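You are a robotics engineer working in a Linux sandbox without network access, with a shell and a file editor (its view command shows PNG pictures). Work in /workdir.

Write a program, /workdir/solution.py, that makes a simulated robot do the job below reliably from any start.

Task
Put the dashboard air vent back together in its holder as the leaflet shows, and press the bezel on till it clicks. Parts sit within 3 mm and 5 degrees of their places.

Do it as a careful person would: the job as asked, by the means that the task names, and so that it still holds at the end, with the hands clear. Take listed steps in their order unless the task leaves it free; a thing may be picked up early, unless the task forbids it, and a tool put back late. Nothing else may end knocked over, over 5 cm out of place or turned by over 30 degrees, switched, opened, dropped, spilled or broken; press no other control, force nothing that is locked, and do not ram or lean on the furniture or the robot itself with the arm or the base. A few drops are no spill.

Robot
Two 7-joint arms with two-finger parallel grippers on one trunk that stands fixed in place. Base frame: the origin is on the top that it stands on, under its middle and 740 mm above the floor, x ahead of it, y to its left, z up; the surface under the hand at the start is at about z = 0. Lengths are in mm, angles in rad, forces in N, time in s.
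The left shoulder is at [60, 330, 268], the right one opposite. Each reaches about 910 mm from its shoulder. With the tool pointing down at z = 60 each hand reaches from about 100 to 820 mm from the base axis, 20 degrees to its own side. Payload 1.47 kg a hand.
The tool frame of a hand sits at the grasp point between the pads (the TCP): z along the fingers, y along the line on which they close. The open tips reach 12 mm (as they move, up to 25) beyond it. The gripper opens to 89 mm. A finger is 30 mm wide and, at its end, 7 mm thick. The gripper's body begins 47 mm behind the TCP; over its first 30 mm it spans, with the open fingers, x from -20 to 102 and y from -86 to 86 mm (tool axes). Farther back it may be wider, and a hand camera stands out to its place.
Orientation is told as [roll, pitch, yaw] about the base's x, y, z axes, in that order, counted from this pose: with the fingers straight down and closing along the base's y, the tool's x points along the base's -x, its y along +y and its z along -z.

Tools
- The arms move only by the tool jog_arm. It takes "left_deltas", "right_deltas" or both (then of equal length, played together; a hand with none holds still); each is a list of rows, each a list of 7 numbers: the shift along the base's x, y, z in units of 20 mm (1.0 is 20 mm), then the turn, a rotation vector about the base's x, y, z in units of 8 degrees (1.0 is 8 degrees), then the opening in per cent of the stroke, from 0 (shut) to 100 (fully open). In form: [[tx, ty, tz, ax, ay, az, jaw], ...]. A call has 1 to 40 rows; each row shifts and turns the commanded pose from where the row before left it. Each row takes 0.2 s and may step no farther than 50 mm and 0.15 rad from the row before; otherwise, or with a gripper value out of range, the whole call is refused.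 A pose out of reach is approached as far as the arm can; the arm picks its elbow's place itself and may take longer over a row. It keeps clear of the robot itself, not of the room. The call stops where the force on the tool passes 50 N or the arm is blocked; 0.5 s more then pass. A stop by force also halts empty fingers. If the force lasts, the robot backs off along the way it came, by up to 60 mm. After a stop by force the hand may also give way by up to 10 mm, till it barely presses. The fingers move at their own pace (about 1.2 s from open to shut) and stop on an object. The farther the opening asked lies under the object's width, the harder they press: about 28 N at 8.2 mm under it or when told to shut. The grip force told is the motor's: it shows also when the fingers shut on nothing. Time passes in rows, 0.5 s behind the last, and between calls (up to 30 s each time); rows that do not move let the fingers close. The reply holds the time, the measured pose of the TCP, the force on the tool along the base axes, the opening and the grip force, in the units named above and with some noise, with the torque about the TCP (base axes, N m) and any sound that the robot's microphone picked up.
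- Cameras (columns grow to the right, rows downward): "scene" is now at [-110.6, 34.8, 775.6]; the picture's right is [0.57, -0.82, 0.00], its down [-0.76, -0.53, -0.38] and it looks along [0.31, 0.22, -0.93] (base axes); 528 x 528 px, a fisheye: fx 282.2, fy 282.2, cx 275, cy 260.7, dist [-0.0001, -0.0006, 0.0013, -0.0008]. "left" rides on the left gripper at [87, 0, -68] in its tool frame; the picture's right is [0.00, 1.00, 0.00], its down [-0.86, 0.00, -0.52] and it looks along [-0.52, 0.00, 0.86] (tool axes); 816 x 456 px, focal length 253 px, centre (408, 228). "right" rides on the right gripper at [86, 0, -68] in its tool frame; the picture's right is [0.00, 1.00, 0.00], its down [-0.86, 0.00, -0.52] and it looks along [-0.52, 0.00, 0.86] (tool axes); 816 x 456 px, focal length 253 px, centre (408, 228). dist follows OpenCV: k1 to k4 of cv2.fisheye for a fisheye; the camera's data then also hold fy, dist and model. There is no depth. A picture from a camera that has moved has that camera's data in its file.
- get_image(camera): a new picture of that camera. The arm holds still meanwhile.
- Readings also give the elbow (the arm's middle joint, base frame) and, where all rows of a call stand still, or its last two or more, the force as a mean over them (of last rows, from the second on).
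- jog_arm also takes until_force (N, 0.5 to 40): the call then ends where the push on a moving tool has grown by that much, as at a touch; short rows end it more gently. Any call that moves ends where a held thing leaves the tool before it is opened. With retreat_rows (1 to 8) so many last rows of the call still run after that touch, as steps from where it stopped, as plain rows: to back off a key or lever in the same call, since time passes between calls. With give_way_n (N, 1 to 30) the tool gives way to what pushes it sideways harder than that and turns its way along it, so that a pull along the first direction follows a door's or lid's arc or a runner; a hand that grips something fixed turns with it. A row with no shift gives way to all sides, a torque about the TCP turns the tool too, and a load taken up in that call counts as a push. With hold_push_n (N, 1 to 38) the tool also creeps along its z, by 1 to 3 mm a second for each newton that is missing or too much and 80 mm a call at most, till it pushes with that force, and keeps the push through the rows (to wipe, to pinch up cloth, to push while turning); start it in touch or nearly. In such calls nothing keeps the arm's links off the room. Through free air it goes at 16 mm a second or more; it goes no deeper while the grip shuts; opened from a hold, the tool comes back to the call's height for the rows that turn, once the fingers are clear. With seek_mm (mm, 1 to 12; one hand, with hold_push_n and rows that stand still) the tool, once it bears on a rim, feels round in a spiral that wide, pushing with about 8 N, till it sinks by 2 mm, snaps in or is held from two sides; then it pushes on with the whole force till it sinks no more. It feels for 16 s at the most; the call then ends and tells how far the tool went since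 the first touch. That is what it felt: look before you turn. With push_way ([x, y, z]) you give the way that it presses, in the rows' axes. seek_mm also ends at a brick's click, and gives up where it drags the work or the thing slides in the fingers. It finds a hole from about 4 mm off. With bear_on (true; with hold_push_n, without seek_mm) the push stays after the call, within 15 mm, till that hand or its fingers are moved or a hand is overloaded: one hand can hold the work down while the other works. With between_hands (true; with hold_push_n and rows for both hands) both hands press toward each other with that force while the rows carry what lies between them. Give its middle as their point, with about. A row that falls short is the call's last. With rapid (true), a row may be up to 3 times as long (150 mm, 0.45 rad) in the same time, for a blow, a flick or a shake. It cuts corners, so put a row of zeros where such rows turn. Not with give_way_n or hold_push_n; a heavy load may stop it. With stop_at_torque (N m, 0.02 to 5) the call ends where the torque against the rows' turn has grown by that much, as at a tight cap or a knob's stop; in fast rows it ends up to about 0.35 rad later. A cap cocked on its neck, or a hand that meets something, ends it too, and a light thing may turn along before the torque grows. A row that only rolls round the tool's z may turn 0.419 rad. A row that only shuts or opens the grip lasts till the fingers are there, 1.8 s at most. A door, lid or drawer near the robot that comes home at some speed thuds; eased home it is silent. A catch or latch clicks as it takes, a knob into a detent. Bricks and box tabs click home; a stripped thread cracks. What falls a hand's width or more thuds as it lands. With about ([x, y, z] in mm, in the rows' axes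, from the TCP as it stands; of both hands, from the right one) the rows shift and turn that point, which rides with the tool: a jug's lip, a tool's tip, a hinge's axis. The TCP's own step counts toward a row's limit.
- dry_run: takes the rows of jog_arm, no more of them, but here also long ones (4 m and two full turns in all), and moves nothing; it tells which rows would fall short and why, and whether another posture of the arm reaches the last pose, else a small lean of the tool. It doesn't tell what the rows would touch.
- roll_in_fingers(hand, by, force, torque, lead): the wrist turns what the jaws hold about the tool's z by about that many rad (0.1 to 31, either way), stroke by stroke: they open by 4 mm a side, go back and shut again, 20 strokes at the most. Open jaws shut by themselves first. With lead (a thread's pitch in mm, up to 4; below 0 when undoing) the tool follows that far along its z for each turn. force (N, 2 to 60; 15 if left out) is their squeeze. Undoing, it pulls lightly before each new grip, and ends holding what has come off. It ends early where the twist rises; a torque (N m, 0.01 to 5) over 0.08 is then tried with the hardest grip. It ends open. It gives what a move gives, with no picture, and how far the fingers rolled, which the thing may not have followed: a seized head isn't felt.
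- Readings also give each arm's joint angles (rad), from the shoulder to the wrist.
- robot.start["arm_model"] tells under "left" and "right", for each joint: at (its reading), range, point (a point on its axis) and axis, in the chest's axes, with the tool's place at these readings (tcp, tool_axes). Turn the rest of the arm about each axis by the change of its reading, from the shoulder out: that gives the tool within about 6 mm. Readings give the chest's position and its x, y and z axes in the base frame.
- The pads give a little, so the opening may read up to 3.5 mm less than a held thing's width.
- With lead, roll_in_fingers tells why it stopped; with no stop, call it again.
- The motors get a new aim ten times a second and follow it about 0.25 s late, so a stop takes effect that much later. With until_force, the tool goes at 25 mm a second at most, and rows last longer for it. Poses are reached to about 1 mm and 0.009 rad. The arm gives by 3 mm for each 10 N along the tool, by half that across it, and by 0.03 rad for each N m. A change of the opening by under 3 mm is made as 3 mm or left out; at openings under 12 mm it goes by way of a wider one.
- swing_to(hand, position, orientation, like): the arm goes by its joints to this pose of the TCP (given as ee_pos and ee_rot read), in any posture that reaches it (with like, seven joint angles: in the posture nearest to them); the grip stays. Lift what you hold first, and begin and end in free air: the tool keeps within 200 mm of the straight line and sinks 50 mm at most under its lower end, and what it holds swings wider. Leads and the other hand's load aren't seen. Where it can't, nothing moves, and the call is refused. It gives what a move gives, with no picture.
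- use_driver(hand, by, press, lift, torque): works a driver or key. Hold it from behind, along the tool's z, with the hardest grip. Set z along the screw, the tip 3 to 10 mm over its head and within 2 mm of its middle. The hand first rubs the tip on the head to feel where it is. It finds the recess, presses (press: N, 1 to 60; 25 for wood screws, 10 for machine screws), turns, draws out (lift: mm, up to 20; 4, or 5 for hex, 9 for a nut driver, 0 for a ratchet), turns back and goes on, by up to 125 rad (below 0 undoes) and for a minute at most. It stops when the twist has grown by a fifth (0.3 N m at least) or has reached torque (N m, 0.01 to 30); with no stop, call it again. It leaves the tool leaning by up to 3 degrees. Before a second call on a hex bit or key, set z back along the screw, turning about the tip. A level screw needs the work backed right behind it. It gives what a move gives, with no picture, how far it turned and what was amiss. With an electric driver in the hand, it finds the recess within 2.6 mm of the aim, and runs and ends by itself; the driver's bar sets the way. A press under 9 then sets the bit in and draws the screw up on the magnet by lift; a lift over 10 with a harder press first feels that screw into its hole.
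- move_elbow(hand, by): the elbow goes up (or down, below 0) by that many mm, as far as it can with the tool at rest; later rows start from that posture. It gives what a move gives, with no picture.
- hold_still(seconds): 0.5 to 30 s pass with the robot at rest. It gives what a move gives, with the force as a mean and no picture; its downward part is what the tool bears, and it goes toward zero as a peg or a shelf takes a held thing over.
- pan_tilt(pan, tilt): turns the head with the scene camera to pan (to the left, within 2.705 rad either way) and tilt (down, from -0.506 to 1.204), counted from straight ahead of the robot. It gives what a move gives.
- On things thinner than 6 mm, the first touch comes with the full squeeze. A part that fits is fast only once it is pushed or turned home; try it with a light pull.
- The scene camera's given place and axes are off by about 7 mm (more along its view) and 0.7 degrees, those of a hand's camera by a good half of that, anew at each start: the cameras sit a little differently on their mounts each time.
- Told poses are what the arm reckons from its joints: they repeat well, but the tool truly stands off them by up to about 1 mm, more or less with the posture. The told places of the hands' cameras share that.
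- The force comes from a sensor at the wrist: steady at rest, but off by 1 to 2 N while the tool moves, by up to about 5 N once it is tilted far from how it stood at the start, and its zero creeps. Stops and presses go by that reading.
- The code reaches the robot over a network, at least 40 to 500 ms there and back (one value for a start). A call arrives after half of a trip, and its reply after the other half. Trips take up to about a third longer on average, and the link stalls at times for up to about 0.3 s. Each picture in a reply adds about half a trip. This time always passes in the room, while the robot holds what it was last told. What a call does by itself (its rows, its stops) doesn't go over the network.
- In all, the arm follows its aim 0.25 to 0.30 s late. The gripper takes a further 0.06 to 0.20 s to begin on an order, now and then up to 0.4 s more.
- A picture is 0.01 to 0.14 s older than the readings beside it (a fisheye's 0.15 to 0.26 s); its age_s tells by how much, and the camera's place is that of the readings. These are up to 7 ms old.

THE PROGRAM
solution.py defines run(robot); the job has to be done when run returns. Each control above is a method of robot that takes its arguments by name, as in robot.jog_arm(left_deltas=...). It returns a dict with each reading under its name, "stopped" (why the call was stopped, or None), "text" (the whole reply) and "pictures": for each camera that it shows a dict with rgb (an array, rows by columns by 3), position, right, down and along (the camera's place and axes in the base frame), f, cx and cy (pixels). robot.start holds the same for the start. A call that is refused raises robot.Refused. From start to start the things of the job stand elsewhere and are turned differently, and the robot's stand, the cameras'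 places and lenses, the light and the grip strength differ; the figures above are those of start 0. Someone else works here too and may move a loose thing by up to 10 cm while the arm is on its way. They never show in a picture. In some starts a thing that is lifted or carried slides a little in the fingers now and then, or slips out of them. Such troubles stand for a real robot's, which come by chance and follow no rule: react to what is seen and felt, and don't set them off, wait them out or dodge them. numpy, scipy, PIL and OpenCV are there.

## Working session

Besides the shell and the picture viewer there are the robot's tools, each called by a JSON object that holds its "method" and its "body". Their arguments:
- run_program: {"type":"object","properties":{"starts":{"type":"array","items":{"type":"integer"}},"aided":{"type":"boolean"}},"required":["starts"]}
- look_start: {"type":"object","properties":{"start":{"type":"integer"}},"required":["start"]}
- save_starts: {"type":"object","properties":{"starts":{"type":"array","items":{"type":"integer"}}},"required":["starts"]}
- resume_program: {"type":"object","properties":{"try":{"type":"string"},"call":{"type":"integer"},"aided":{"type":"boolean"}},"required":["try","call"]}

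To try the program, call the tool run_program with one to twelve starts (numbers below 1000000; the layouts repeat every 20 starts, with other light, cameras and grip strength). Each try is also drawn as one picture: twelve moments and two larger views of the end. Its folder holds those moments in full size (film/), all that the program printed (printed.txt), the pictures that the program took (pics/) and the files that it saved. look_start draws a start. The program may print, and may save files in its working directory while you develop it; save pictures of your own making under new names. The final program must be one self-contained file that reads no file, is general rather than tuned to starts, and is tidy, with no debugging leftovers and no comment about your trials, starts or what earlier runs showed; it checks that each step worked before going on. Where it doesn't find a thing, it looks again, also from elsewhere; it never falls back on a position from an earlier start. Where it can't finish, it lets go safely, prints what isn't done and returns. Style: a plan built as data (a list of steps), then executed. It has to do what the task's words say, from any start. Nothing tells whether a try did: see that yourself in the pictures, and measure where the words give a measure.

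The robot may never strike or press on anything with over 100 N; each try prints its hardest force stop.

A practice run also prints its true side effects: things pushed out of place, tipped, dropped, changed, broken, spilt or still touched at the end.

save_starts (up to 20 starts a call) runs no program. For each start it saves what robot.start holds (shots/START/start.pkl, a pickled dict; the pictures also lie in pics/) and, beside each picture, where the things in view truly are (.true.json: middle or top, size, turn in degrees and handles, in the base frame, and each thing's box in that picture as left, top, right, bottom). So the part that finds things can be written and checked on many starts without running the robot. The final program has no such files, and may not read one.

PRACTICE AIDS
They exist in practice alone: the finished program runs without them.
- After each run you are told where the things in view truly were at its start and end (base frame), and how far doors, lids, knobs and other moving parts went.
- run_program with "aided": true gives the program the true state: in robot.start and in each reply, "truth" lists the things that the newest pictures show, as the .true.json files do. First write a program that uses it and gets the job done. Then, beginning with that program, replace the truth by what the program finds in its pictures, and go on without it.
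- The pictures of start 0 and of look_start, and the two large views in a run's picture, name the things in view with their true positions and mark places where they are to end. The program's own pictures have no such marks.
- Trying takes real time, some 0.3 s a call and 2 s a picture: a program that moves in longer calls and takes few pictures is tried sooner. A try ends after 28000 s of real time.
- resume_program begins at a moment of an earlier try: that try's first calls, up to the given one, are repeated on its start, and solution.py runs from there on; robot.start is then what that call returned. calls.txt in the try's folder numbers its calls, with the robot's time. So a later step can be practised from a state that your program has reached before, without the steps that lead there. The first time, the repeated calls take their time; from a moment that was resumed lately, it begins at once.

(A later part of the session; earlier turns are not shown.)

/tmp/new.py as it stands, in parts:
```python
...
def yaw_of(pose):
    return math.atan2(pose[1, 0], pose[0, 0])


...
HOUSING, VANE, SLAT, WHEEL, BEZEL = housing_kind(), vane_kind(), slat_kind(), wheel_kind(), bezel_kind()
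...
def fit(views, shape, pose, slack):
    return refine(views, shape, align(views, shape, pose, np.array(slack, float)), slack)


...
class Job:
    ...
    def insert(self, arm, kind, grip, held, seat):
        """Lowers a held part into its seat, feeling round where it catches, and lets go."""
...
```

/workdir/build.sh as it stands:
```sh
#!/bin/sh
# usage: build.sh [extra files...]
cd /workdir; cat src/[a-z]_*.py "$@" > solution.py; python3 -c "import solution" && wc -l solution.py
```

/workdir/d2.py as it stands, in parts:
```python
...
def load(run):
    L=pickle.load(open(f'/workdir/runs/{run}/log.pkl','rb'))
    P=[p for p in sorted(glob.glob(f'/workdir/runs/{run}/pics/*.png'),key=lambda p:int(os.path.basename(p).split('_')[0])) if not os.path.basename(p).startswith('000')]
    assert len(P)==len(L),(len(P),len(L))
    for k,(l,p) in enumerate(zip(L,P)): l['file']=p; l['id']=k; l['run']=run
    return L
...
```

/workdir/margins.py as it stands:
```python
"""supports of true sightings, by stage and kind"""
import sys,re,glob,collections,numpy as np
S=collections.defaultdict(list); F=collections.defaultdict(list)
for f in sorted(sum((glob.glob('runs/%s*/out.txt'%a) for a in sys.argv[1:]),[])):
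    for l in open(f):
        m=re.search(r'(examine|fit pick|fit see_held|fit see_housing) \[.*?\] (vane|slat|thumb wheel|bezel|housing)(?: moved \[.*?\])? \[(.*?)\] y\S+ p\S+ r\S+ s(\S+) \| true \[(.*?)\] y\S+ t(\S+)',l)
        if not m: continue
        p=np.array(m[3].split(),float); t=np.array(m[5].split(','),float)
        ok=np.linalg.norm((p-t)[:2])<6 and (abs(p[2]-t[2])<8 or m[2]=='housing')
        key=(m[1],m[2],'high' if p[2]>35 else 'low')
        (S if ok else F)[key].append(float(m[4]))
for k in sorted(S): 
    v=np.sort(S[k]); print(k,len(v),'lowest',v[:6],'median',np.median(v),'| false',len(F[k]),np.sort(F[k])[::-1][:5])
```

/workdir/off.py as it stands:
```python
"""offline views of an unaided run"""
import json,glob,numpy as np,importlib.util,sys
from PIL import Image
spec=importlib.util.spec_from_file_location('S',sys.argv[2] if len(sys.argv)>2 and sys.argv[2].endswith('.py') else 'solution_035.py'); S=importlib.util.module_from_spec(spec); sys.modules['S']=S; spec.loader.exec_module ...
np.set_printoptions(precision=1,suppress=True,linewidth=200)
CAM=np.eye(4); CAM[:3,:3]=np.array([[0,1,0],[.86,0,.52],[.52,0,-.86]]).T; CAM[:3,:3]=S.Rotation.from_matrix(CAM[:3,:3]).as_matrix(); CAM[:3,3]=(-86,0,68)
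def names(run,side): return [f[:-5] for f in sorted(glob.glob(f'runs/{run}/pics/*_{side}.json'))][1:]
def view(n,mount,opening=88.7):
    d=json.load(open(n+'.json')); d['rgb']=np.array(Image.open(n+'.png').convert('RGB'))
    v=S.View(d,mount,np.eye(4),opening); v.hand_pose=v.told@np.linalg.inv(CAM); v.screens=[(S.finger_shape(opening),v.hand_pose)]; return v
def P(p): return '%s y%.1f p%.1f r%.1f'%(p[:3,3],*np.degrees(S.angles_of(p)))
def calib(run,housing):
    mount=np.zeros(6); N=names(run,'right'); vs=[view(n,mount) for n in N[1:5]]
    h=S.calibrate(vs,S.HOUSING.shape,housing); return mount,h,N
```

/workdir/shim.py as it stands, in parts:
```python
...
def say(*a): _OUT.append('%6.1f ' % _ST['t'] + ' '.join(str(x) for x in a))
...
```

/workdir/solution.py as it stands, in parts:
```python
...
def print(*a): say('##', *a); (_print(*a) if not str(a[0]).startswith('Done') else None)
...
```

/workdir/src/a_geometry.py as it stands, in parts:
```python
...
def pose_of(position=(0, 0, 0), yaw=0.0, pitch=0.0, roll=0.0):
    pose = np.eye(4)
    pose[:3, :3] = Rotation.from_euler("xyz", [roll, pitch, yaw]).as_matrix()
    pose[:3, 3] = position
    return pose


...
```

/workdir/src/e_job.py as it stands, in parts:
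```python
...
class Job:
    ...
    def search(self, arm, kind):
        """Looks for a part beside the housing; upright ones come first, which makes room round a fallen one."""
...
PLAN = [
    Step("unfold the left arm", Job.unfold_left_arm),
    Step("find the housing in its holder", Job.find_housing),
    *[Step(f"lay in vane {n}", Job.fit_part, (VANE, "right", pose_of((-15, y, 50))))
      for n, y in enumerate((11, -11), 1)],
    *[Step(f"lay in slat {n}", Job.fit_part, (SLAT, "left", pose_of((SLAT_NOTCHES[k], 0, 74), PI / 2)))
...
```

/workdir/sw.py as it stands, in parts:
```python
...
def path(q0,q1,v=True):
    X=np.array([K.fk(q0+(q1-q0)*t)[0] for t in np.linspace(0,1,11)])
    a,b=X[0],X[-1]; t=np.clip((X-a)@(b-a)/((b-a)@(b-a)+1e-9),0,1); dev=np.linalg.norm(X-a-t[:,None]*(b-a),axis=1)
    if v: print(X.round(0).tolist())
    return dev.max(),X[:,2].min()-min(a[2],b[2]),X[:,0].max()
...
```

```bash
cd /workdir; python3 margins.py 036 037; grep -h "snap" -A1 runs/03[467]*/out.txt | grep push | awk '{print $3}' | sort -n | uniq -c; grep -c "feel STOP" runs/037*/out.txt | tr '\n' ' '
```

```text
('examine', 'bezel', 'high') 15 lowest [0.52 0.59 0.65 0.66 0.66 0.67] median 0.7 | false 0 []
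('examine', 'bezel', 'low') 15 lowest [0.59 0.63 0.63 0.65 0.65 0.68] median 0.69 | false 0 []
('examine', 'slat', 'high') 90 lowest [0.69 0.71 0.74 0.75 0.75 0.75] median 0.84 | false 15 [0.6  0.57 0.45 0.44 0.44]
('examine', 'slat', 'low') 95 lowest [0.72 0.73 0.73 0.75 0.76 0.76] median 0.85 | false 0 []
('examine', 'thumb wheel', 'high') 15 lowest [0.62 0.66 0.67 0.67 0.68 0.68] median 0.73 | false 0 []
('examine', 'thumb wheel', 'low') 15 lowest [0.58 0.6  0.61 0.62 0.65 0.65] median 0.66 | false 0 []
('examine', 'vane', 'high') 31 lowest [0.71 0.77 0.8  0.84 0.84 0.85] median 0.88 | false 3 [0.41 0.32 0.25]
('examine', 'vane', 'low') 31 lowest [0.69 0.76 0.79 0.8  0.84 0.86] median 0.92 | false 0 []
('fit pick', 'bezel', 'low') 15 lowest [0.54 0.62 0.63 0.64 0.68 0.68] median 0.7 | false 0 []
('fit pick', 'slat', 'low') 95 lowest [0.61 0.61 0.63 0.63 0.64 0.64] median 0.74 | false 0 []
('fit pick', 'thumb wheel', 'low') 15 lowest [0.65 0.67 0.68 0.7  0.71 0.72] median 0.79 | false 0 []
('fit pick', 'vane', 'high') 1 lowest [0.83] median 0.83 | false 0 []
('fit pick', 'vane', 'low') 31 lowest [0.61 0.7  0.7  0.72 0.73 0.73] median 0.79 | false 0 []
('fit see_held', 'bezel', 'high') 15 lowest [0.54 0.63 0.68 0.69 0.74 0.74] median 0.79 | false 0 []
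('fit see_held', 'slat', 'high') 90 lowest [0.35 0.36 0.37 0.43 0.44 0.45] median 0.59 | false 0 []
('fit see_held', 'thumb wheel', 'high') 15 lowest [0.41 0.57 0.62 0.67 0.68 0.69] median 0.73 | false 0 []
('fit see_held', 'vane', 'high') 30 lowest [0.4  0.45 0.51 0.56 0.57 0.58] median 0.645 | false 0 []
('fit see_housing', 'housing', 'low') 292 lowest [0.52 0.53 0.54 0.54 0.57 0.57] median 0.79 | false 0 []
      3 16
      5 21
      7 26
      7 30
      1 34
runs/037_start42/out.txt:4 runs/037_start44/out.txt:10 runs/037_start46/out.txt:6 runs/037_start48/out.txt:9 runs/037_start49/out.txt:5 runs/037_start53/out.txt:8 runs/037_start54/out.txt:10 runs/037_start55/out.txt:4 runs/037_start56/out.txt:19 runs/037_start57/out.txt:3 runs/037_start58/out.txt:6 runs/037_start59/out.txt:7 
```

```bash
cd /workdir; ./build.sh; cp solution.py /tmp/new.py; cat > stale.py <<'E'
import sys; runs=sys.argv[1:]; sys.argv=['x','x','/tmp/new.py']; sys.path.insert(0,'/workdir')
from off import *
import pickle,os
for run in runs:
    L=pickle.load(open(f'runs/{run}/log.pkl','rb'))
    allp=[f[:-5] for f in sorted(glob.glob(f'runs/{run}/pics/*.json')) if '000_' not in f]
    assert len(allp)==len(L)
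    for i,(l,n) in enumerate(zip(L,allp)):
        if l['where']!='inspect' or l['housing'] is None: continue
        v=view(n,l['mount'],l['opening']); age=json.load(open(n+'.json'))['age_s']
        H=[t for t in l['truth'] if 'housing' in t['name']]
        h=L[min(i+3,len(L)-1)]['housing']
        p,s=S.fit([v],S.HOUSING.shape,h,(5,5,4,0,0,0.04))
        print(run[4:],i,l['side'][0],'age',age,'hand',P(v.hand_pose)[:32],'| d',p[:3,3]-h[:3,3],'dyaw %.1f'%np.degrees(S.yaw_of(p)-S.yaw_of(h)),'s%.2f'%s)
E
python3 stale.py 037_start48 | head -12; grep -n "" runs/037_start48/calls.txt | sed -n 70,88p
```

```text
1141 solution.py
start48 10 r age 0.117 hand [241.2 159.8 135.9] y-164.8 p-0. | d [ 0.1 -0.  -0. ] dyaw 0.0 s0.82
start48 11 r age 0.127 hand [260.1 166.3 136.6] y-89.9 p0.0  | d [-0.1  0.2  0.1] dyaw -0.1 s0.87
start48 17 r age 0.115 hand [219.4 160.  136.1] y-164.6 p-0. | d [0.  0.1 0.3] dyaw 0.0 s0.78
start48 18 r age 0.125 hand [238.5 165.9 136.2] y-90.1 p0.1  | d [1.3 0.  1. ] dyaw 0.0 s0.86
start48 20 r age 0.112 hand [219.  158.7 134.9] y-164.9 p0.2 | d [ 0.   0.1 -0.2] dyaw 0.1 s0.85
start48 21 r age 0.132 hand [237.  164.5 135.4] y-90.3 p-0.0 | d [-0.1 -0.1  0.3] dyaw -0.1 s0.85
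start48 31 l age 0.118 hand [243.1  94.4 134. ] y-106.1 p0.1 | d [-0.2 -0.  -0.5] dyaw -0.1 s0.72
start48 32 l age 0.118 hand [249.  112.7 133.8] y179.5 p-0.0 | d [-0.   0.  -0.5] dyaw 0.1 s0.68
start48 38 l age 0.135 hand [243. 199. 136.] y-104.9 p0.1 r0 | d [-0.3 -0.3 -0.2] dyaw -0.1 s0.64
start48 39 l age 0.125 hand [248.5 217.5 135.5] y-179.8 p0.0 | d [ 0.1 -0.  -0.4] dyaw -0.0 s0.69
start48 45 l age 0.135 hand [243.6 116.  136.7] y-105.0 p0.1 | d [-0.1 -0.2 -0.5] dyaw -0.1 s0.67
start48 46 l age 0.112 hand [249.2 135.  136. ] y-179.5 p-0. | d [-0.1  0.1 -0.3] dyaw 0.1 s0.61
70:70 112.2 s jog_arm
71:71 115.9 s jog_arm
72:72 117.2 s jog_arm
73:73 118.4 s jog_arm
74:74 119.5 s jog_arm
75:75 122.1 s jog_arm
76:76 122.2 s get_image
77:77 124.9 s jog_arm
78:78 125.0 s get_image
79:79 127.1 s dry_run
80:80 128.4 s jog_arm
81:81 130.4 s jog_arm
82:82 130.5 s get_image
83:83 132.2 s jog_arm
84:84 133.4 s jog_arm
85:85 136.1 s jog_arm
86:86 136.2 s get_image
87:87 138.9 s jog_arm
88:88 139.0 s get_image
```

```bash
cd /workdir; (python3 stale.py 037_start48 037_start56 037_start54 037_start44 037_start42 037_start58 > /tmp/s1.txt &  python3 stale.py 037_start53 037_start57 037_start59 037_start46 037_start49 037_start55 > /tmp/s2.txt; wait); python3 - <<'E'
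import re,numpy as np
R=[l for f in ('/tmp/s1.txt','/tmp/s2.txt') for l in open(f)]
D=[]
for a,b in zip(R[::2],R[1::2]):
    g=lambda l:(np.array(re.search(r'd \[(.*?)\]',l.split('|')[1])[1].split(),float),float(l.split()[4]),float(l.split(' s')[-1]))
    (d1,a1,s1),(d2,a2,s2)=g(a),g(b)
    if min(s1,s2)>0.55: D.append((np.linalg.norm(d1-d2),a.split()[0],a.split()[1],a.split()[2],a1,a2,d1.tolist(),d2.tolist()))
D.sort(reverse=True); print(len(D),np.percentile([d[0] for d in D],[50,75,90,95,99]).round(2))
for d in D[:12]: print('%.1f'%d[0],*d[1:])
E
```

```text
112 [0.41 0.55 0.78 0.97 1.45]
2.2 start59 43 l 0.071 0.076 [0.8, 1.4, 1.7] [0.2, -0.1, 0.2]
1.5 start48 17 r 0.115 0.125 [0.0, 0.1, 0.3] [1.3, 0.0, 1.0]
1.2 start56 35 l 0.106 0.092 [0.2, 0.3, -0.4] [0.1, -0.2, 0.7]
1.2 start56 17 r 0.11 0.116 [0.1, 0.0, -0.1] [-1.0, -0.2, -0.5]
1.1 start56 63 l 0.098 0.097 [0.1, 0.1, -0.1] [-0.7, -0.7, 0.1]
1.0 start42 18 r 0.1 0.105 [-0.3, -0.1, -0.1] [0.5, 0.5, -0.3]
0.9 start59 36 l 0.089 0.084 [-0.2, 0.1, 0.1] [0.4, -0.3, -0.5]
0.9 start44 48 l 0.119 0.09 [-0.1, -0.4, -0.1] [0.6, 0.2, 0.0]
0.9 start46 63 l 0.075 0.078 [0.0, 0.5, -0.4] [-0.0, -0.2, 0.2]
0.8 start42 71 r 0.09 0.105 [-0.3, 0.0, 0.1] [0.5, -0.1, 0.1]
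0.8 start44 9 r 0.121 0.115 [-0.4, 0.2, -0.0] [0.2, -0.1, 0.4]
0.8 start55 70 r 0.051 0.023 [0.3, 0.0, 0.5] [-0.1, -0.3, -0.1]
```

```bash
cd /workdir; cat > inj_h.py <<'E'

# ======== development: the remembered housing pose is falsified while a part is on its way
PLAN[:] = PLAN[:7]
_pick, _N = Job.pick, dict(n=0)
def _pick2(s, *a):
    r = _pick(s, *a); _N['n'] += 1
    d = {2: (35, -45, 0), 4: (-2, 9, 0), 6: (-30, 21, 0)}.get(_N['n'])
    if d: s.housing = pose_of(d) @ s.housing; say('## FALSIFIED', d)
    return r
Job.pick = _pick2
E
./build.sh shim.py inj_h.py
```

```text
1220 solution.py
```

{"method": "run_program", "body": {"starts": [62,75], "aided": true}}

```text
start 62: the program ran to its end; ended at 563 s after 292 calls; force stops 0; side effects: none; picture: runs/038_start62/film.png
truly, at the start (base frame, mm): silver slat middle [205.0, 432.0, 15.0], turned -90.0 degrees; silver slat middle [250.0, 432.0, 15.0], turned -90.0 degrees; silver slat middle [295.0, 432.0, 15.0], turned -90.0 degrees; silver slat middle [205.0, 348.0, 15.0], turned -90.0 degrees; silver slat middle [250.0, 348.0, 15.0], turned -90.0 degrees; silver slat middle [295.0, 348.0, 15.0], turned -90.0 degrees; white vane middle [187.0, -76.0, 15.0], turned -90.0 degrees; white vane middle [227.0, -76.0, 15.0], turned -90.0 degrees; red thumb wheel middle [209.0, -194.0, 22.0], turned -90.0 degrees; black bezel middle [301.0, -110.0, 11.0], turned -90.0 degrees; air vent leaflet middle [530.0, 138.0, 133.0], turned -102.0 degrees; vent housing middle [250.0, 150.0, 51.0], turned -90.0 degrees; garage door section middle [826.0, 39.0, 427.0], turned to -0.0 degrees (shut 0.0, open 95.0); vent holder middle [250.0, 150.0, 19.0], turned -90.0 degrees; grey parts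 tray middle [255.0, -110.0, 7.0], turned -90.0 degrees; garage door section middle [833.0, 40.0, -2.0], turned to 0.0 degrees (shut 0.0, open 95.0)
truly, at the end (base frame, mm): silver slat middle [249.0, 134.0, 70.0], turned -180.0 degrees; silver slat middle [251.0, 113.0, 70.0], turned -180.0 degrees; silver slat middle [295.0, 432.0, 15.0], turned -90.0 degrees; silver slat middle [206.0, 348.0, 15.0], turned -90.0 degrees; silver slat middle [251.0, 218.0, 70.0], turned -180.0 degrees; silver slat middle [296.0, 348.0, 15.0], turned -90.0 degrees; white vane middle [261.0, 165.0, 46.0], turned -90.0 degrees; white vane middle [239.0, 165.0, 46.0], turned -90.0 degrees; red thumb wheel middle [208.0, -194.0, 22.0], turned -90.0 degrees; black bezel middle [301.0, -110.0, 11.0], turned -90.0 degrees; vent housing middle [250.0, 150.0, 51.0], turned -90.0 degrees; vent holder middle [250.0, 150.0, 19.0], turned -90.0 degrees; grey parts tray middle [255.0, -110.0, 7.0], turned -90.0 degrees; air vent leaflet middle [530.0, 138.0, 133.0], turned -102.0 degrees; blue parts tray middle [251.0, 390.0, 6.0], turned -90.0 degrees; teal towel middle [503.0, -395.0, 20.0], its own corners [[523.0, -391.0, 1.0], [573.0, -454.0, 1.0], [517.0, -434.0, 51.0], [436.0, -300.0, 1.0]], 29% lying open
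truly, parts that move: garage door section turns from 0 (shut) to 95 (open) degrees: -0 at the start, -0 to -0 on the way, -0 at the end; garage door section turns from 0 (shut) to 95 (open) degrees: 0 at the start, 0 to 0 on the way, 0 at the end; garage door section turns from 0 (shut) to 95 (open) degrees: -0 at the start, -0 to -0 on the way, -0 at the end
Trying again, as the housing is not where it was seen
Trying again, as the housing is not where it was seen
Trying again, as the housing is not where it was seen

start 75: the program ran to its end; ended at 530 s after 286 calls; force stops 0; side effects: none; picture: runs/038_start75/film.png
truly, at the start (base frame, mm): silver slat middle [201.0, 538.0, 15.0], turned -94.0 degrees; silver slat middle [246.0, 535.0, 15.0], turned -94.0 degrees; silver slat middle [291.0, 532.0, 15.0], turned -94.0 degrees; silver slat middle [195.0, 454.0, 15.0], turned -94.0 degrees; silver slat middle [240.0, 451.0, 15.0], turned -94.0 degrees; silver slat middle [285.0, 448.0, 15.0], turned -94.0 degrees; white vane middle [187.0, 24.0, 15.0], turned -90.0 degrees; white vane middle [227.0, 24.0, 15.0], turned -90.0 degrees; red thumb wheel middle [209.0, -94.0, 22.0], turned -90.0 degrees; black bezel middle [301.0, -10.0, 11.0], turned -90.0 degrees; air vent leaflet middle [561.0, 270.0, 133.0], turned -92.0 degrees; garage door section middle [826.0, 139.0, 427.0], turned to -0.0 degrees (shut 0.0, open 95.0); grey parts tray middle [255.0, -10.0, 7.0], turned -90.0 degrees; vent housing middle [250.0, 250.0, 51.0], turned -90.0 degrees; blue parts tray middle [243.0, 493.0, 6.0], turned -94.0 degrees
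truly, at the end (base frame, mm): silver slat middle [198.0, 539.0, 15.0], turned -94.0 degrees; silver slat middle [250.0, 213.0, 70.0], turned -180.0 degrees; silver slat middle [249.0, 234.0, 70.0], turned 180.0 degrees; silver slat middle [191.0, 455.0, 15.0], turned -94.0 degrees; silver slat middle [250.0, 318.0, 70.0], turned -180.0 degrees; silver slat middle [281.0, 448.0, 15.0], turned -94.0 degrees; white vane middle [260.0, 265.0, 46.0], turned -90.0 degrees; white vane middle [238.0, 265.0, 46.0], turned -90.0 degrees; red thumb wheel middle [209.0, -94.0, 22.0], turned -90.0 degrees; black bezel middle [301.0, -10.0, 11.0], turned -90.0 degrees; vent housing middle [249.0, 251.0, 51.0], turned -90.0 degrees; vent holder middle [250.0, 250.0, 19.0], turned -90.0 degrees; grey parts tray middle [254.0, -10.0, 7.0], turned -90.0 degrees; teal towel middle [504.0, -295.0, 20.0], its own corners [[523.0, -291.0, 1.0], [574.0, -354.0, 1.0], [517.0, -334.0, 51.0], [437.0, -200.0, 1.0]], 29% lying open; blue parts tray middle [239.0, 493.0, 6.0], turned -94.0 degrees; air vent leaflet middle [561.0, 270.0, 133.0], turned -92.0 degrees
truly, parts that move: garage door section turns from 0 (shut) to 95 (open) degrees: -0 at the start, -0 to -0 on the way, -0 at the end
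Trying again, as the housing is not where it was seen
Trying again, as the housing is not where it was seen
Trying again, as the housing is not where it was seen
```

```bash
cd /workdir; cat build.sh; ./build.sh; wc -l solution.py; grep -nE "open\(|pickle|truth" solution.py; python3 -m py_compile solution.py && echo compiled; ls src; ls runs | tail -5
```

```text
#!/bin/sh
# usage: build.sh [extra files...]
cd /workdir; cat src/[a-z]_*.py "$@" > solution.py; python3 -c "import solution" && wc -l solution.py
1141 solution.py
1141 solution.py
compiled
a_geometry.py
b_vision.py
c_find.py
d_arm.py
e_job.py
037_start57
037_start58
037_start59
038_start62
038_start75
```

```bash
cd /workdir; sed -n 1,420p solution.py
```

```text
"""Puts a dashboard air vent together: two vanes, six slats, the thumb wheel and the bezel.

Lengths are in mm, angles in rad, forces in N. A pose is a 4 x 4 matrix in the base frame.
A part's x runs along its pins (the bezel's along its length) and its z points up once it is in place.
A hand's frame has its origin at the TCP, z up the fingers, y the way they close, and the camera toward -x.
"""
import math
from collections import defaultdict
from contextlib import suppress
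from dataclasses import dataclass, replace

import cv2
import numpy as np
from numpy.linalg import inv, norm
from scipy.optimize import least_squares
from scipy.spatial.transform import Rotation
from scipy.stats import qmc

PI = math.pi


# ---------------------------------------------------------------- poses and shapes

def pose_of(position=(0, 0, 0), yaw=0.0, pitch=0.0, roll=0.0):
    pose = np.eye(4)
    pose[:3, :3] = Rotation.from_euler("xyz", [roll, pitch, yaw]).as_matrix()
    pose[:3, 3] = position
    return pose


def nudge(step):
    """The pose made of a shift step[:3] and a rotation vector step[3:]."""
    pose = pose_of(step[:3])
    pose[:3, :3] = Rotation.from_rotvec(step[3:]).as_matrix()
    return pose


def place_of(pose, points=(0, 0, 0)):
    return np.asarray(points, float) @ pose[:3, :3].T + pose[:3, 3]


def local(pose, points):
    return (np.asarray(points, float) - pose[:3, 3]) @ pose[:3, :3]


def yaw_of(pose):
    return math.atan2(pose[1, 0], pose[0, 0])


def angles_of(pose):
    """Yaw, pitch and roll."""
    return Rotation.from_matrix(pose[:3, :3]).as_euler("xyz")[::-1]


def turned(pose, yaw):
    """The pose after a turn about the vertical through its origin."""
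    return pose_of(pose[:3, 3], yaw) @ pose_of(-pose[:3, 3]) @ pose


def distance(pose, other):
    return float(norm(pose[:2, 3] - other[:2, 3]))


def nearest(angle, reference, period=2 * PI):
    return angle + period * round((reference - angle) / period)


def unit(vectors):
    return vectors / (norm(vectors, axis=-1, keepdims=True) + 1e-12)


def prism(outline, axis, low, high):
    """The two rings of corners of a convex outline that is drawn out along an axis."""
    return np.array([np.insert(np.array(outline, float), axis, end, axis=1) for end in (low, high)])


def box(x0, x1, y0, y1, z0, z1):
    return prism([(x0, y0), (x1, y0), (x1, y1), (x0, y1)], 2, z0, z1)


def rod(x0, x1, radius, sides=12):
    turn = np.linspace(0, 2 * PI, sides, endpoint=False)
    return prism(radius * np.c_[np.cos(turn), np.sin(turn)], 0, x0, x1)


class Shape:
    """A union of convex prisms, with points sampled along its edges."""

    def __init__(self, prisms, spacing=2.0):
        self.prisms, self.solids, samples = prisms, [], []
        for low, high in prisms:
            count, middle = len(low), (low.mean(0) + high.mean(0)) / 2
            axis = unit(high[0] - low[0])
            sides = unit(np.cross(np.roll(low, -1, 0) - low, axis))
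            sides *= np.sign(sides[0] @ (low[0] - middle))
            normals = np.vstack([sides, -axis, axis])
            self.solids.append((normals, (normals * np.vstack([low, low[0], high[0]])).sum(1)))
            for i in range(count):
                j = (i + 1) % count
                for a, b, faces in ((low[i], low[j], (sides[i], -axis)), (high[i], high[j], (sides[i], axis)),
                                    (low[j], high[j], (sides[i], sides[j]))):
                    pieces = math.ceil(norm(b - a) / spacing)
                    samples += [(a + (b - a) * (k + 0.5) / pieces, unit(b - a), *faces) for k in range(pieces)]
        samples = np.array(samples)
        outermost = self.holders(samples[:, 0]) == 1
        self.points, self.tangents, self.face_a, self.face_b = samples[outermost].transpose(1, 0, 2)

    def holders(self, points):
        """For each point in the shape's frame, how many of the prisms it lies in or on."""
        return sum((points @ normals.T < offsets + 0.05).all(1) for normals, offsets in self.solids)

    def hides(self, points, eye):
        """Which of the points lie behind this shape, all in its own frame."""
        hidden = np.zeros(len(points), bool)
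        for normals, offsets in self.solids:
            outside = points @ normals.T - offsets + 0.2
            closing = (points - eye) @ normals.T + 1e-9
            enter = np.where(closing > 0, outside / closing, 0).max(1)
            leave = np.where(closing < 0, outside / closing, 1).min(1)
            hidden |= np.maximum(enter, 0) < np.minimum(leave, 1)
        return hidden

    def edges_seen(self, eye):
        """Points and tangents of the creases and outlines that face an eye in the shape's frame."""
        front_a, front_b = (((eye - self.points) * face).sum(1) > 0 for face in (self.face_a, self.face_b))
        crease = (self.face_a * self.face_b).sum(1) < 0.5
        seen = (front_a != front_b) | (front_a & crease)
        seen[seen] = ~self.hides(self.points[seen], eye)
        return self.points[seen], self.tangents[seen]


# ---------------------------------------------------------------- the vent

RIM = 82.0                                  # height of the housing's walls
SLAT_NOTCHES = [37.5 - 21 * k for k in range(6)]


def notched_wall(axis, low, high, half_length, notches):
    """A wall between low and high along an axis, with chamfered notches (place, height of floor)."""
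    prisms, start, start_chamfer = [], -half_length, 0.0
    for place, floor in sorted(notches) + [(half_length + 2.6, None)]:
        end, chamfer = place - 2.6, 1.5 if floor else 0.0
        tooth = [(start, 20), (end, 20), (end, RIM - 1.5), (end - chamfer, RIM),
                 (start + start_chamfer, RIM), (start, RIM - 1.5)]
        prisms.append(prism(tooth, axis, low, high))
        if floor:
            prisms.append(prism([(end, 20), (end + 5.2, 20), (end + 5.2, floor), (end, floor)], axis, low, high))
        start, start_chamfer = end + 5.2, chamfer
    return prisms


def housing_shape():
    slats, vanes, wheel = [(x, 72) for x in SLAT_NOTCHES], [(-11, 48), (11, 48)], [(0, 72)]
    return Shape(notched_wall(1, 23, 27, 83, slats) + notched_wall(1, -27, -23, 83, slats)
                 + notched_wall(0, -83, -78, 23, vanes) + notched_wall(0, 48, 54, 23, vanes + wheel)
                 + notched_wall(0, 78, 83, 23, wheel), 2.5)


def blade_shape(half_length, pin_end):
    aerofoil = [(-1.0, -15), (1.0, -15), (1.7, 1), (1.25, 7), (-1.25, 7), (-1.7, 1)]
    return Shape([prism(aerofoil, 0, -half_length, half_length),
                  rod(half_length, pin_end, 2.2), rod(-pin_end, -half_length, 2.2)], 1.0)


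def wheel_shape():
    return Shape([rod(-6, 6, 18.1, sides=24), rod(-11.2, 11.2, 4), rod(-15, 15, 2)], 1.5)


def bezel_shape():
    def bar(axis, half_length, a, b):
        return prism([(a, 0), (b, 0), (b, 6), (b - 1, 7), (a + 1, 7), (a, 6)], axis, -half_length, half_length)

    bars = [bar(0, 85.3, 21, 30), bar(0, 85.3, -30, -21), bar(1, 21, -86, -74), bar(1, 21, 74, 86), bar(1, 21, 46, 58)]
    skirt = [box(-86, 86, 28, 30, -6.5, 0), box(-86, 86, -30, -28, -6.5, 0),
             box(-86, -84, -28, 28, -6.5, 0), box(84, 86, -28, 28, -6.5, 0)]
    return Shape(bars + skirt, 2.5)


def finger_length(opening):
    """How far the fingertips reach beyond the TCP."""
    return float(np.interp(opening, [0, 25, 60, 89], [23.5, 23.0, 19.0, 12.0]))


def finger_shape(opening):
    gap, tip = opening / 2 - 2, -finger_length(opening) - 1
    outline = [(gap, tip), (gap + 10, tip), (gap + 22, tip + 45), (gap + 24, 47), (gap, 47)]
    return Shape([prism([(side * y, z) for y, z in outline], 0, -13, 13) for side in (-1, 1)], 50)


def pale(rgb):
    return np.log(rgb.min(-1) + 20)


def dark(rgb):
    return -np.log(rgb.max(-1) + 20)


def red(rgb):
    return np.log(rgb[..., 0] + 20) - np.log(rgb[..., 1:].max(-1) + 20)


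@dataclass(eq=False)
class Grip:
    """A way to hold a part and to put it in."""
    held: np.ndarray            # the part's pose in the hand
    width: float                # between the fingers
    opening: float              # of the fingers on their way round it
    slide: tuple                # how far it may sit off that pose in the fingers
    catches: float              # the height of its origin at which it may first catch on the housing,
    entered: float              # at which it is past all that it can catch on,
    let_go: float               # and below which it is not taken
    swing: float = 0.0          # how far it is turned about its pins on its way in; let go, it swings upright
    lean: float = 0.1           # how far the hand may lean about the part's x to get at it
    either_way: bool = True     # whether the hand may as well come from the opposite side
    follows_roll: bool = False  # whether the hand has to follow a tilt about the part's x
    off_floor: bool = False     # whether the fingertips have to close along the floor to get hold of it,
    leeway: int = 0             # and how far to either side they may then go to find room


@dataclass(eq=False)
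class Rest:
    """A way in which a thing lies about, and how to pick it out in a picture."""
    pose: np.ndarray            # on a level floor
    face: float                 # height of the face that the probes lie on
    probes: list                # pairs of lists of patches (x, y, half length, half width): in its paint, and not
    yaws: int                   # how many directions are tried in half a turn
    twins: tuple                # turns that look the same to the probes
    slack: tuple                # how far off a pose from the probes may be
    grip: Grip = None


@dataclass(eq=False)
class Kind:
    """A kind of thing; its first rest is the upright one."""
    name: str
    shape: Shape
    paint: object
    rests: list
    clear: float = 0.48         # the share of its edges that has to be found for a sighting to count
    reversible: bool = True     # whether it is the same after half a turn about its z
    sway: tuple = ()            # how far it may tilt about its axes when it leans on something


def blade_kind(name, half_length, slide, let_go, flat_grip):
    third, yaws = half_length / 3 - 1, round(1.3 * half_length + 10)
    middles, ends = (-2 * third, 0, 2 * third), (-half_length - 11, half_length + 11)
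    on_edge = [([(x, 0, third, 0.5)], [(x, -4, third, 1), (x, 4, third, 1)]) for x in middles]
    on_edge += [([(x, 0, third, 0.5)], [(end, y, 3, 1)]) for x, end in zip(middles[::2], ends) for y in (-3, 0, 3)]
    on_face = [([(x, y, third, 3)], [(x, 3 * y, third, 2)]) for x in middles for y in (-5, 5)]
    on_face += [([(0, 0, 3 * third, 8)], [(x, 0, 3, 8)]) for x in ends]
    by_faces = Grip(pose_of((0, 0, -21.5)), 3.1, 13, slide, 97, 83, let_go, swing=0.26, lean=0.26)
    rests = [Rest(pose_of((0, 0, 15)), 22, on_edge, yaws, (0,), (7, 3, 0, 0, 0, 0.06), by_faces),
             Rest(pose_of((0, -4, 2), roll=PI / 2), 3, on_face, yaws // 2, (0, PI), (7, 0, 5, 0, 0.15, 0), flat_grip)]
    shape = blade_shape(half_length, half_length + 3.9)
    return Kind(name, shape, pale, rests, clear=0.58, sway=(0.55, 8 / half_length, 0.1))


def vane_kind():
    by_edges = Grip(pose_of((0, -4, -23), roll=PI / 2), 22, 28, (2, 0, 1.5, 0, 0.012, 0), 90, 85, 79,
                    swing=1.13, follows_roll=True, off_floor=True, leeway=24)
    return blade_kind("vane", 62, (2, 1.5, 0, 0, 0, 0.012), 75, by_edges)


def slat_kind():
    by_pins = Grip(pose_of((0, 0, -19), yaw=-PI / 2, roll=PI / 2), 52.2, 60, (1.5, 0, 2, 0.15, 0, 0), 85, 87, 81,
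                   swing=PI / 2, lean=0.05, off_floor=True, leeway=10)
    return blade_kind("slat", 22.2, (0, 1.5, 0, 0, 0, 0), 78, by_pins)


def wheel_kind():
    probes = [([(0, 0, 12, 12)], [(x, y, 6, 6)]) for x, y in ((36, 0), (-36, 0), (0, 36), (0, -36))]
    by_faces = Grip(pose_of((0, 0, -31), yaw=PI / 2), 12, 22, (1.5, 0, 9, 0, 0, 0), 86, 80, 72, lean=0.45)
    by_rim = Grip(pose_of((0, 0, -18), pitch=0.53), 36, 43, (3, 1.5, 3, 0, 0.1, 0), 96, 98, 85,
                  lean=0.9, either_way=False)
    rests = [Rest(pose_of((0, 0, 18)), 18, probes, 1, np.arange(6) * PI / 6, (7, 7, 0, 0, 0, 0.3), by_faces),
             Rest(pose_of((0, 0, 14), pitch=1.06), 14, probes, 1, np.arange(8) * PI / 4, (4, 7, 7, 0, 0, 0.3), by_rim)]
    return Kind("thumb wheel", wheel_shape(), red, rests, sway=(0, 0.3, 0.3))


def bezel_kind():
    probes = [([(0, y, 80, 3)], [(0, 0, 40, 6), (0, 1.8 * y, 80, 3)]) for y in (-25, 25)]
    probes += [([(x, 0, 4, 25)], [(0, 0, 40, 6), (1.3 * x, 0, 4, 25)]) for x in (-80, 80)]
    by_sides = Grip(pose_of((0, 0, -17.5)), 60, 67, (3, 1.5, 9, 0.01, 0.06, 0.012), 95, 89.5, 81.5, follows_roll=True)
    rest = Rest(pose_of((0, 0, 7)), 14, probes, 45, (0, PI), (8, 6, 0, 0, 0, 0.05), by_sides)
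    return Kind("bezel", bezel_shape(), dark, [rest], reversible=False, sway=(0.2, 0.2, 0.05))


def housing_kind():
    around = [(0, -45, 83, 15), (0, 45, 83, 15), (-100, 0, 15, 27), (100, 0, 15, 27)]
    rest = Rest(pose_of(), RIM, [([(0, 0, 83, 27)], around)], 36, (0, PI), (22, 22, 6, 0, 0, 0.1))
    return Kind("housing", housing_shape(), dark, [rest], reversible=False)


HOUSING, VANE, SLAT, WHEEL, BEZEL = housing_kind(), vane_kind(), slat_kind(), wheel_kind(), bezel_kind()
HOUSING_BULK = Shape([box(-83, 83, -27, 27, 0, RIM)], 50)

# ---------------------------------------------------------------- seeing

class View:
    """A picture of a hand camera; mount is that camera's correction, shared by all its pictures."""

    def __init__(self, picture, mount, hand_pose, opening):
        self.rgb = np.asarray(picture["rgb"], np.float32)
        self.tones = cv2.GaussianBlur(np.sqrt(self.rgb + 8), (0, 0), 0.7)
        axes = np.array([picture["right"], picture["down"], picture["along"]], float).T
        self.told = pose_of(picture["position"])
        self.told[:3, :3] = Rotation.from_matrix(axes).as_matrix()
        self.focal, self.centre = picture["f"], np.array([picture["cx"], picture["cy"]]) - 0.5
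        self.mount, self.hand_pose = mount, hand_pose
        self.screens = [(finger_shape(opening), hand_pose)]

    def camera(self):
        return self.told @ nudge(self.mount)

    def pixels(self, points):
        seen = local(self.camera(), points)
        return self.focal * seen[..., :2] / np.maximum(seen[..., 2:], 1) + self.centre

    def in_sight(self, points):
        """Which points lie in the picture, clear of the gripper's body and of known things."""
        u, v = self.pixels(points).T
        clear = (u > 4) & (u < self.rgb.shape[1] - 5) & (v > 4) & (v < 0.9 * self.rgb.shape[0])
        for shape, pose in self.screens:
            clear[clear] = ~shape.hides(local(pose, points[clear]), local(pose, self.camera()[:3, 3]))
        return clear

    def edges(self, shape, pose):
        """The shape's visible edge points, in its own frame, and their normals in the picture."""
        points, tangents = shape.edges_seen(local(pose, self.camera()[:3, 3]))
        run = self.pixels(place_of(pose, points + 0.1 * tangents)) - self.pixels(place_of(pose, points))
        keep = self.in_sight(place_of(pose, points)) & (norm(run, axis=1) > 0.04)
        return points[keep], unit(run[keep])[:, ::-1] * [-1, 1]

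    def contrast(self, pixels, normals, gap=0.7):
        """The strength of the picture's edge across the normals, at a grid of pixels."""
        ahead, behind = (cv2.remap(self.tones, (pixels + side * normals).astype(np.float32), None, cv2.INTER_LINEAR)
                         for side in (gap, -gap))
        return norm(ahead - behind, axis=-1)

    def match(self, shape, pose, reach):
        """For each visible edge point: itself, its normal, the picture's edge nearest to it, and a weight."""
        points, normals = self.edges(shape, pose)
        if not len(points):
            return points, normals, normals, np.zeros(0)
        pixels, steps = self.pixels(place_of(pose, points)), np.arange(-reach - 0.5, reach + 0.6, 0.5)
        line = pixels[:, None] + steps[:, None] * normals[:, None]
        strength = self.contrast(line, normals[:, None])
        before, here, after = strength[:, :-2], strength[:, 1:-1], strength[:, 2:]
        peaks = np.where((here >= before) & (here > after) & (here > 0.2), here / (here + 1.0), 0)
        best = (np.arange(len(points)), (peaks * np.exp(-(steps[1:-1] / reach) ** 2)).argmax(1))
        bend = np.minimum(before[best] - 2 * here[best] + after[best], -1e-6)
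        offset = steps[1:-1][best[1]] + np.clip(0.25 * (before[best] - after[best]) / bend, -0.25, 0.25)
        return points, normals, pixels + offset[:, None] * normals, peaks[best]

    def misfit(self, matches, pose):
        points, normals, found, _ = matches
        return ((self.pixels(place_of(pose, points)) - found) * normals).sum(1)


SCATTER = 2 * qmc.Sobol(6, seed=0).random(2048) - 1


def align(views, shape, pose, slack):
    """The pose within slack (three shifts, three turns, in the shape's frame) that lies best on the edges."""
    sights = []
    for view in views:
        points, normals = view.edges(shape, pose)
        every = len(points) // 250 + 1
        if len(points):
            sights.append((view, points[::every], normals[::every]))
    if not sights:
        return pose
    steps = np.zeros((1, 6))
    for spread, gap, kept in ((1.0, 2.0, 8), (0.3, 1.2, 4), (0.1, 0.7, 1)):
        steps = np.clip(np.repeat(steps, len(SCATTER) // len(steps), 0) + spread * SCATTER * slack, -slack, slack)
        turns = Rotation.from_rotvec(steps[:, 3:]).as_matrix()
        score = 0
        for view, points, normals in sights:
            moved = points @ turns.transpose(0, 2, 1) + steps[:, None, :3]
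            strength = view.contrast(view.pixels(place_of(pose, moved)), normals, gap)
            rarity = (normals @ inv(normals.T @ normals + np.eye(2)) * normals).sum(1)
            score = score + strength / (strength + 2.0) @ rarity
        steps = steps[np.argsort(-score)[:kept]]
    return pose @ nudge(steps[0])


def refine(views, shape, pose, slack):
    """Draws a nearly right pose onto the edges; also gives the share of the shape's edges that are found."""
    slack = np.array(slack, float)
    free = np.diag(slack)[slack > 0]
    for reach in (2.5, 1.5, 1.5):
        matches = [view.match(shape, pose, reach) for view in views]
        weights = np.concatenate([match[3] for match in matches])
        if len(weights) < 12:
            return pose, 0.0

        def misses(x):
            return np.concatenate([view.misfit(match, pose @ nudge(x @ free)) for view, match in zip(views, matches)])

        x = least_squares(lambda x: np.r_[misses(x) * weights, 0.5 * x], np.zeros(len(free)),
                          loss="cauchy", f_scale=0.4, max_nfev=8).x
        support = np.mean((np.abs(misses(x)) < 0.8) & (weights > 0.25))
        pose = pose @ nudge(x @ free)
    return pose, float(support)


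def fit(views, shape, pose, slack):
    return refine(views, shape, align(views, shape, pose, np.array(slack, float)), slack)


def clearest(fits):
    return max(fits, key=lambda one: one[1])


MOUNT_SLACK = np.array([3, 3, 5, 0.008, 0.008, 0.008])


def calibrate(views, shape, pose):
    """Corrects the views' camera mount so that they all show the level shape in one place; gives that place."""
    mount = views[0].mount
```

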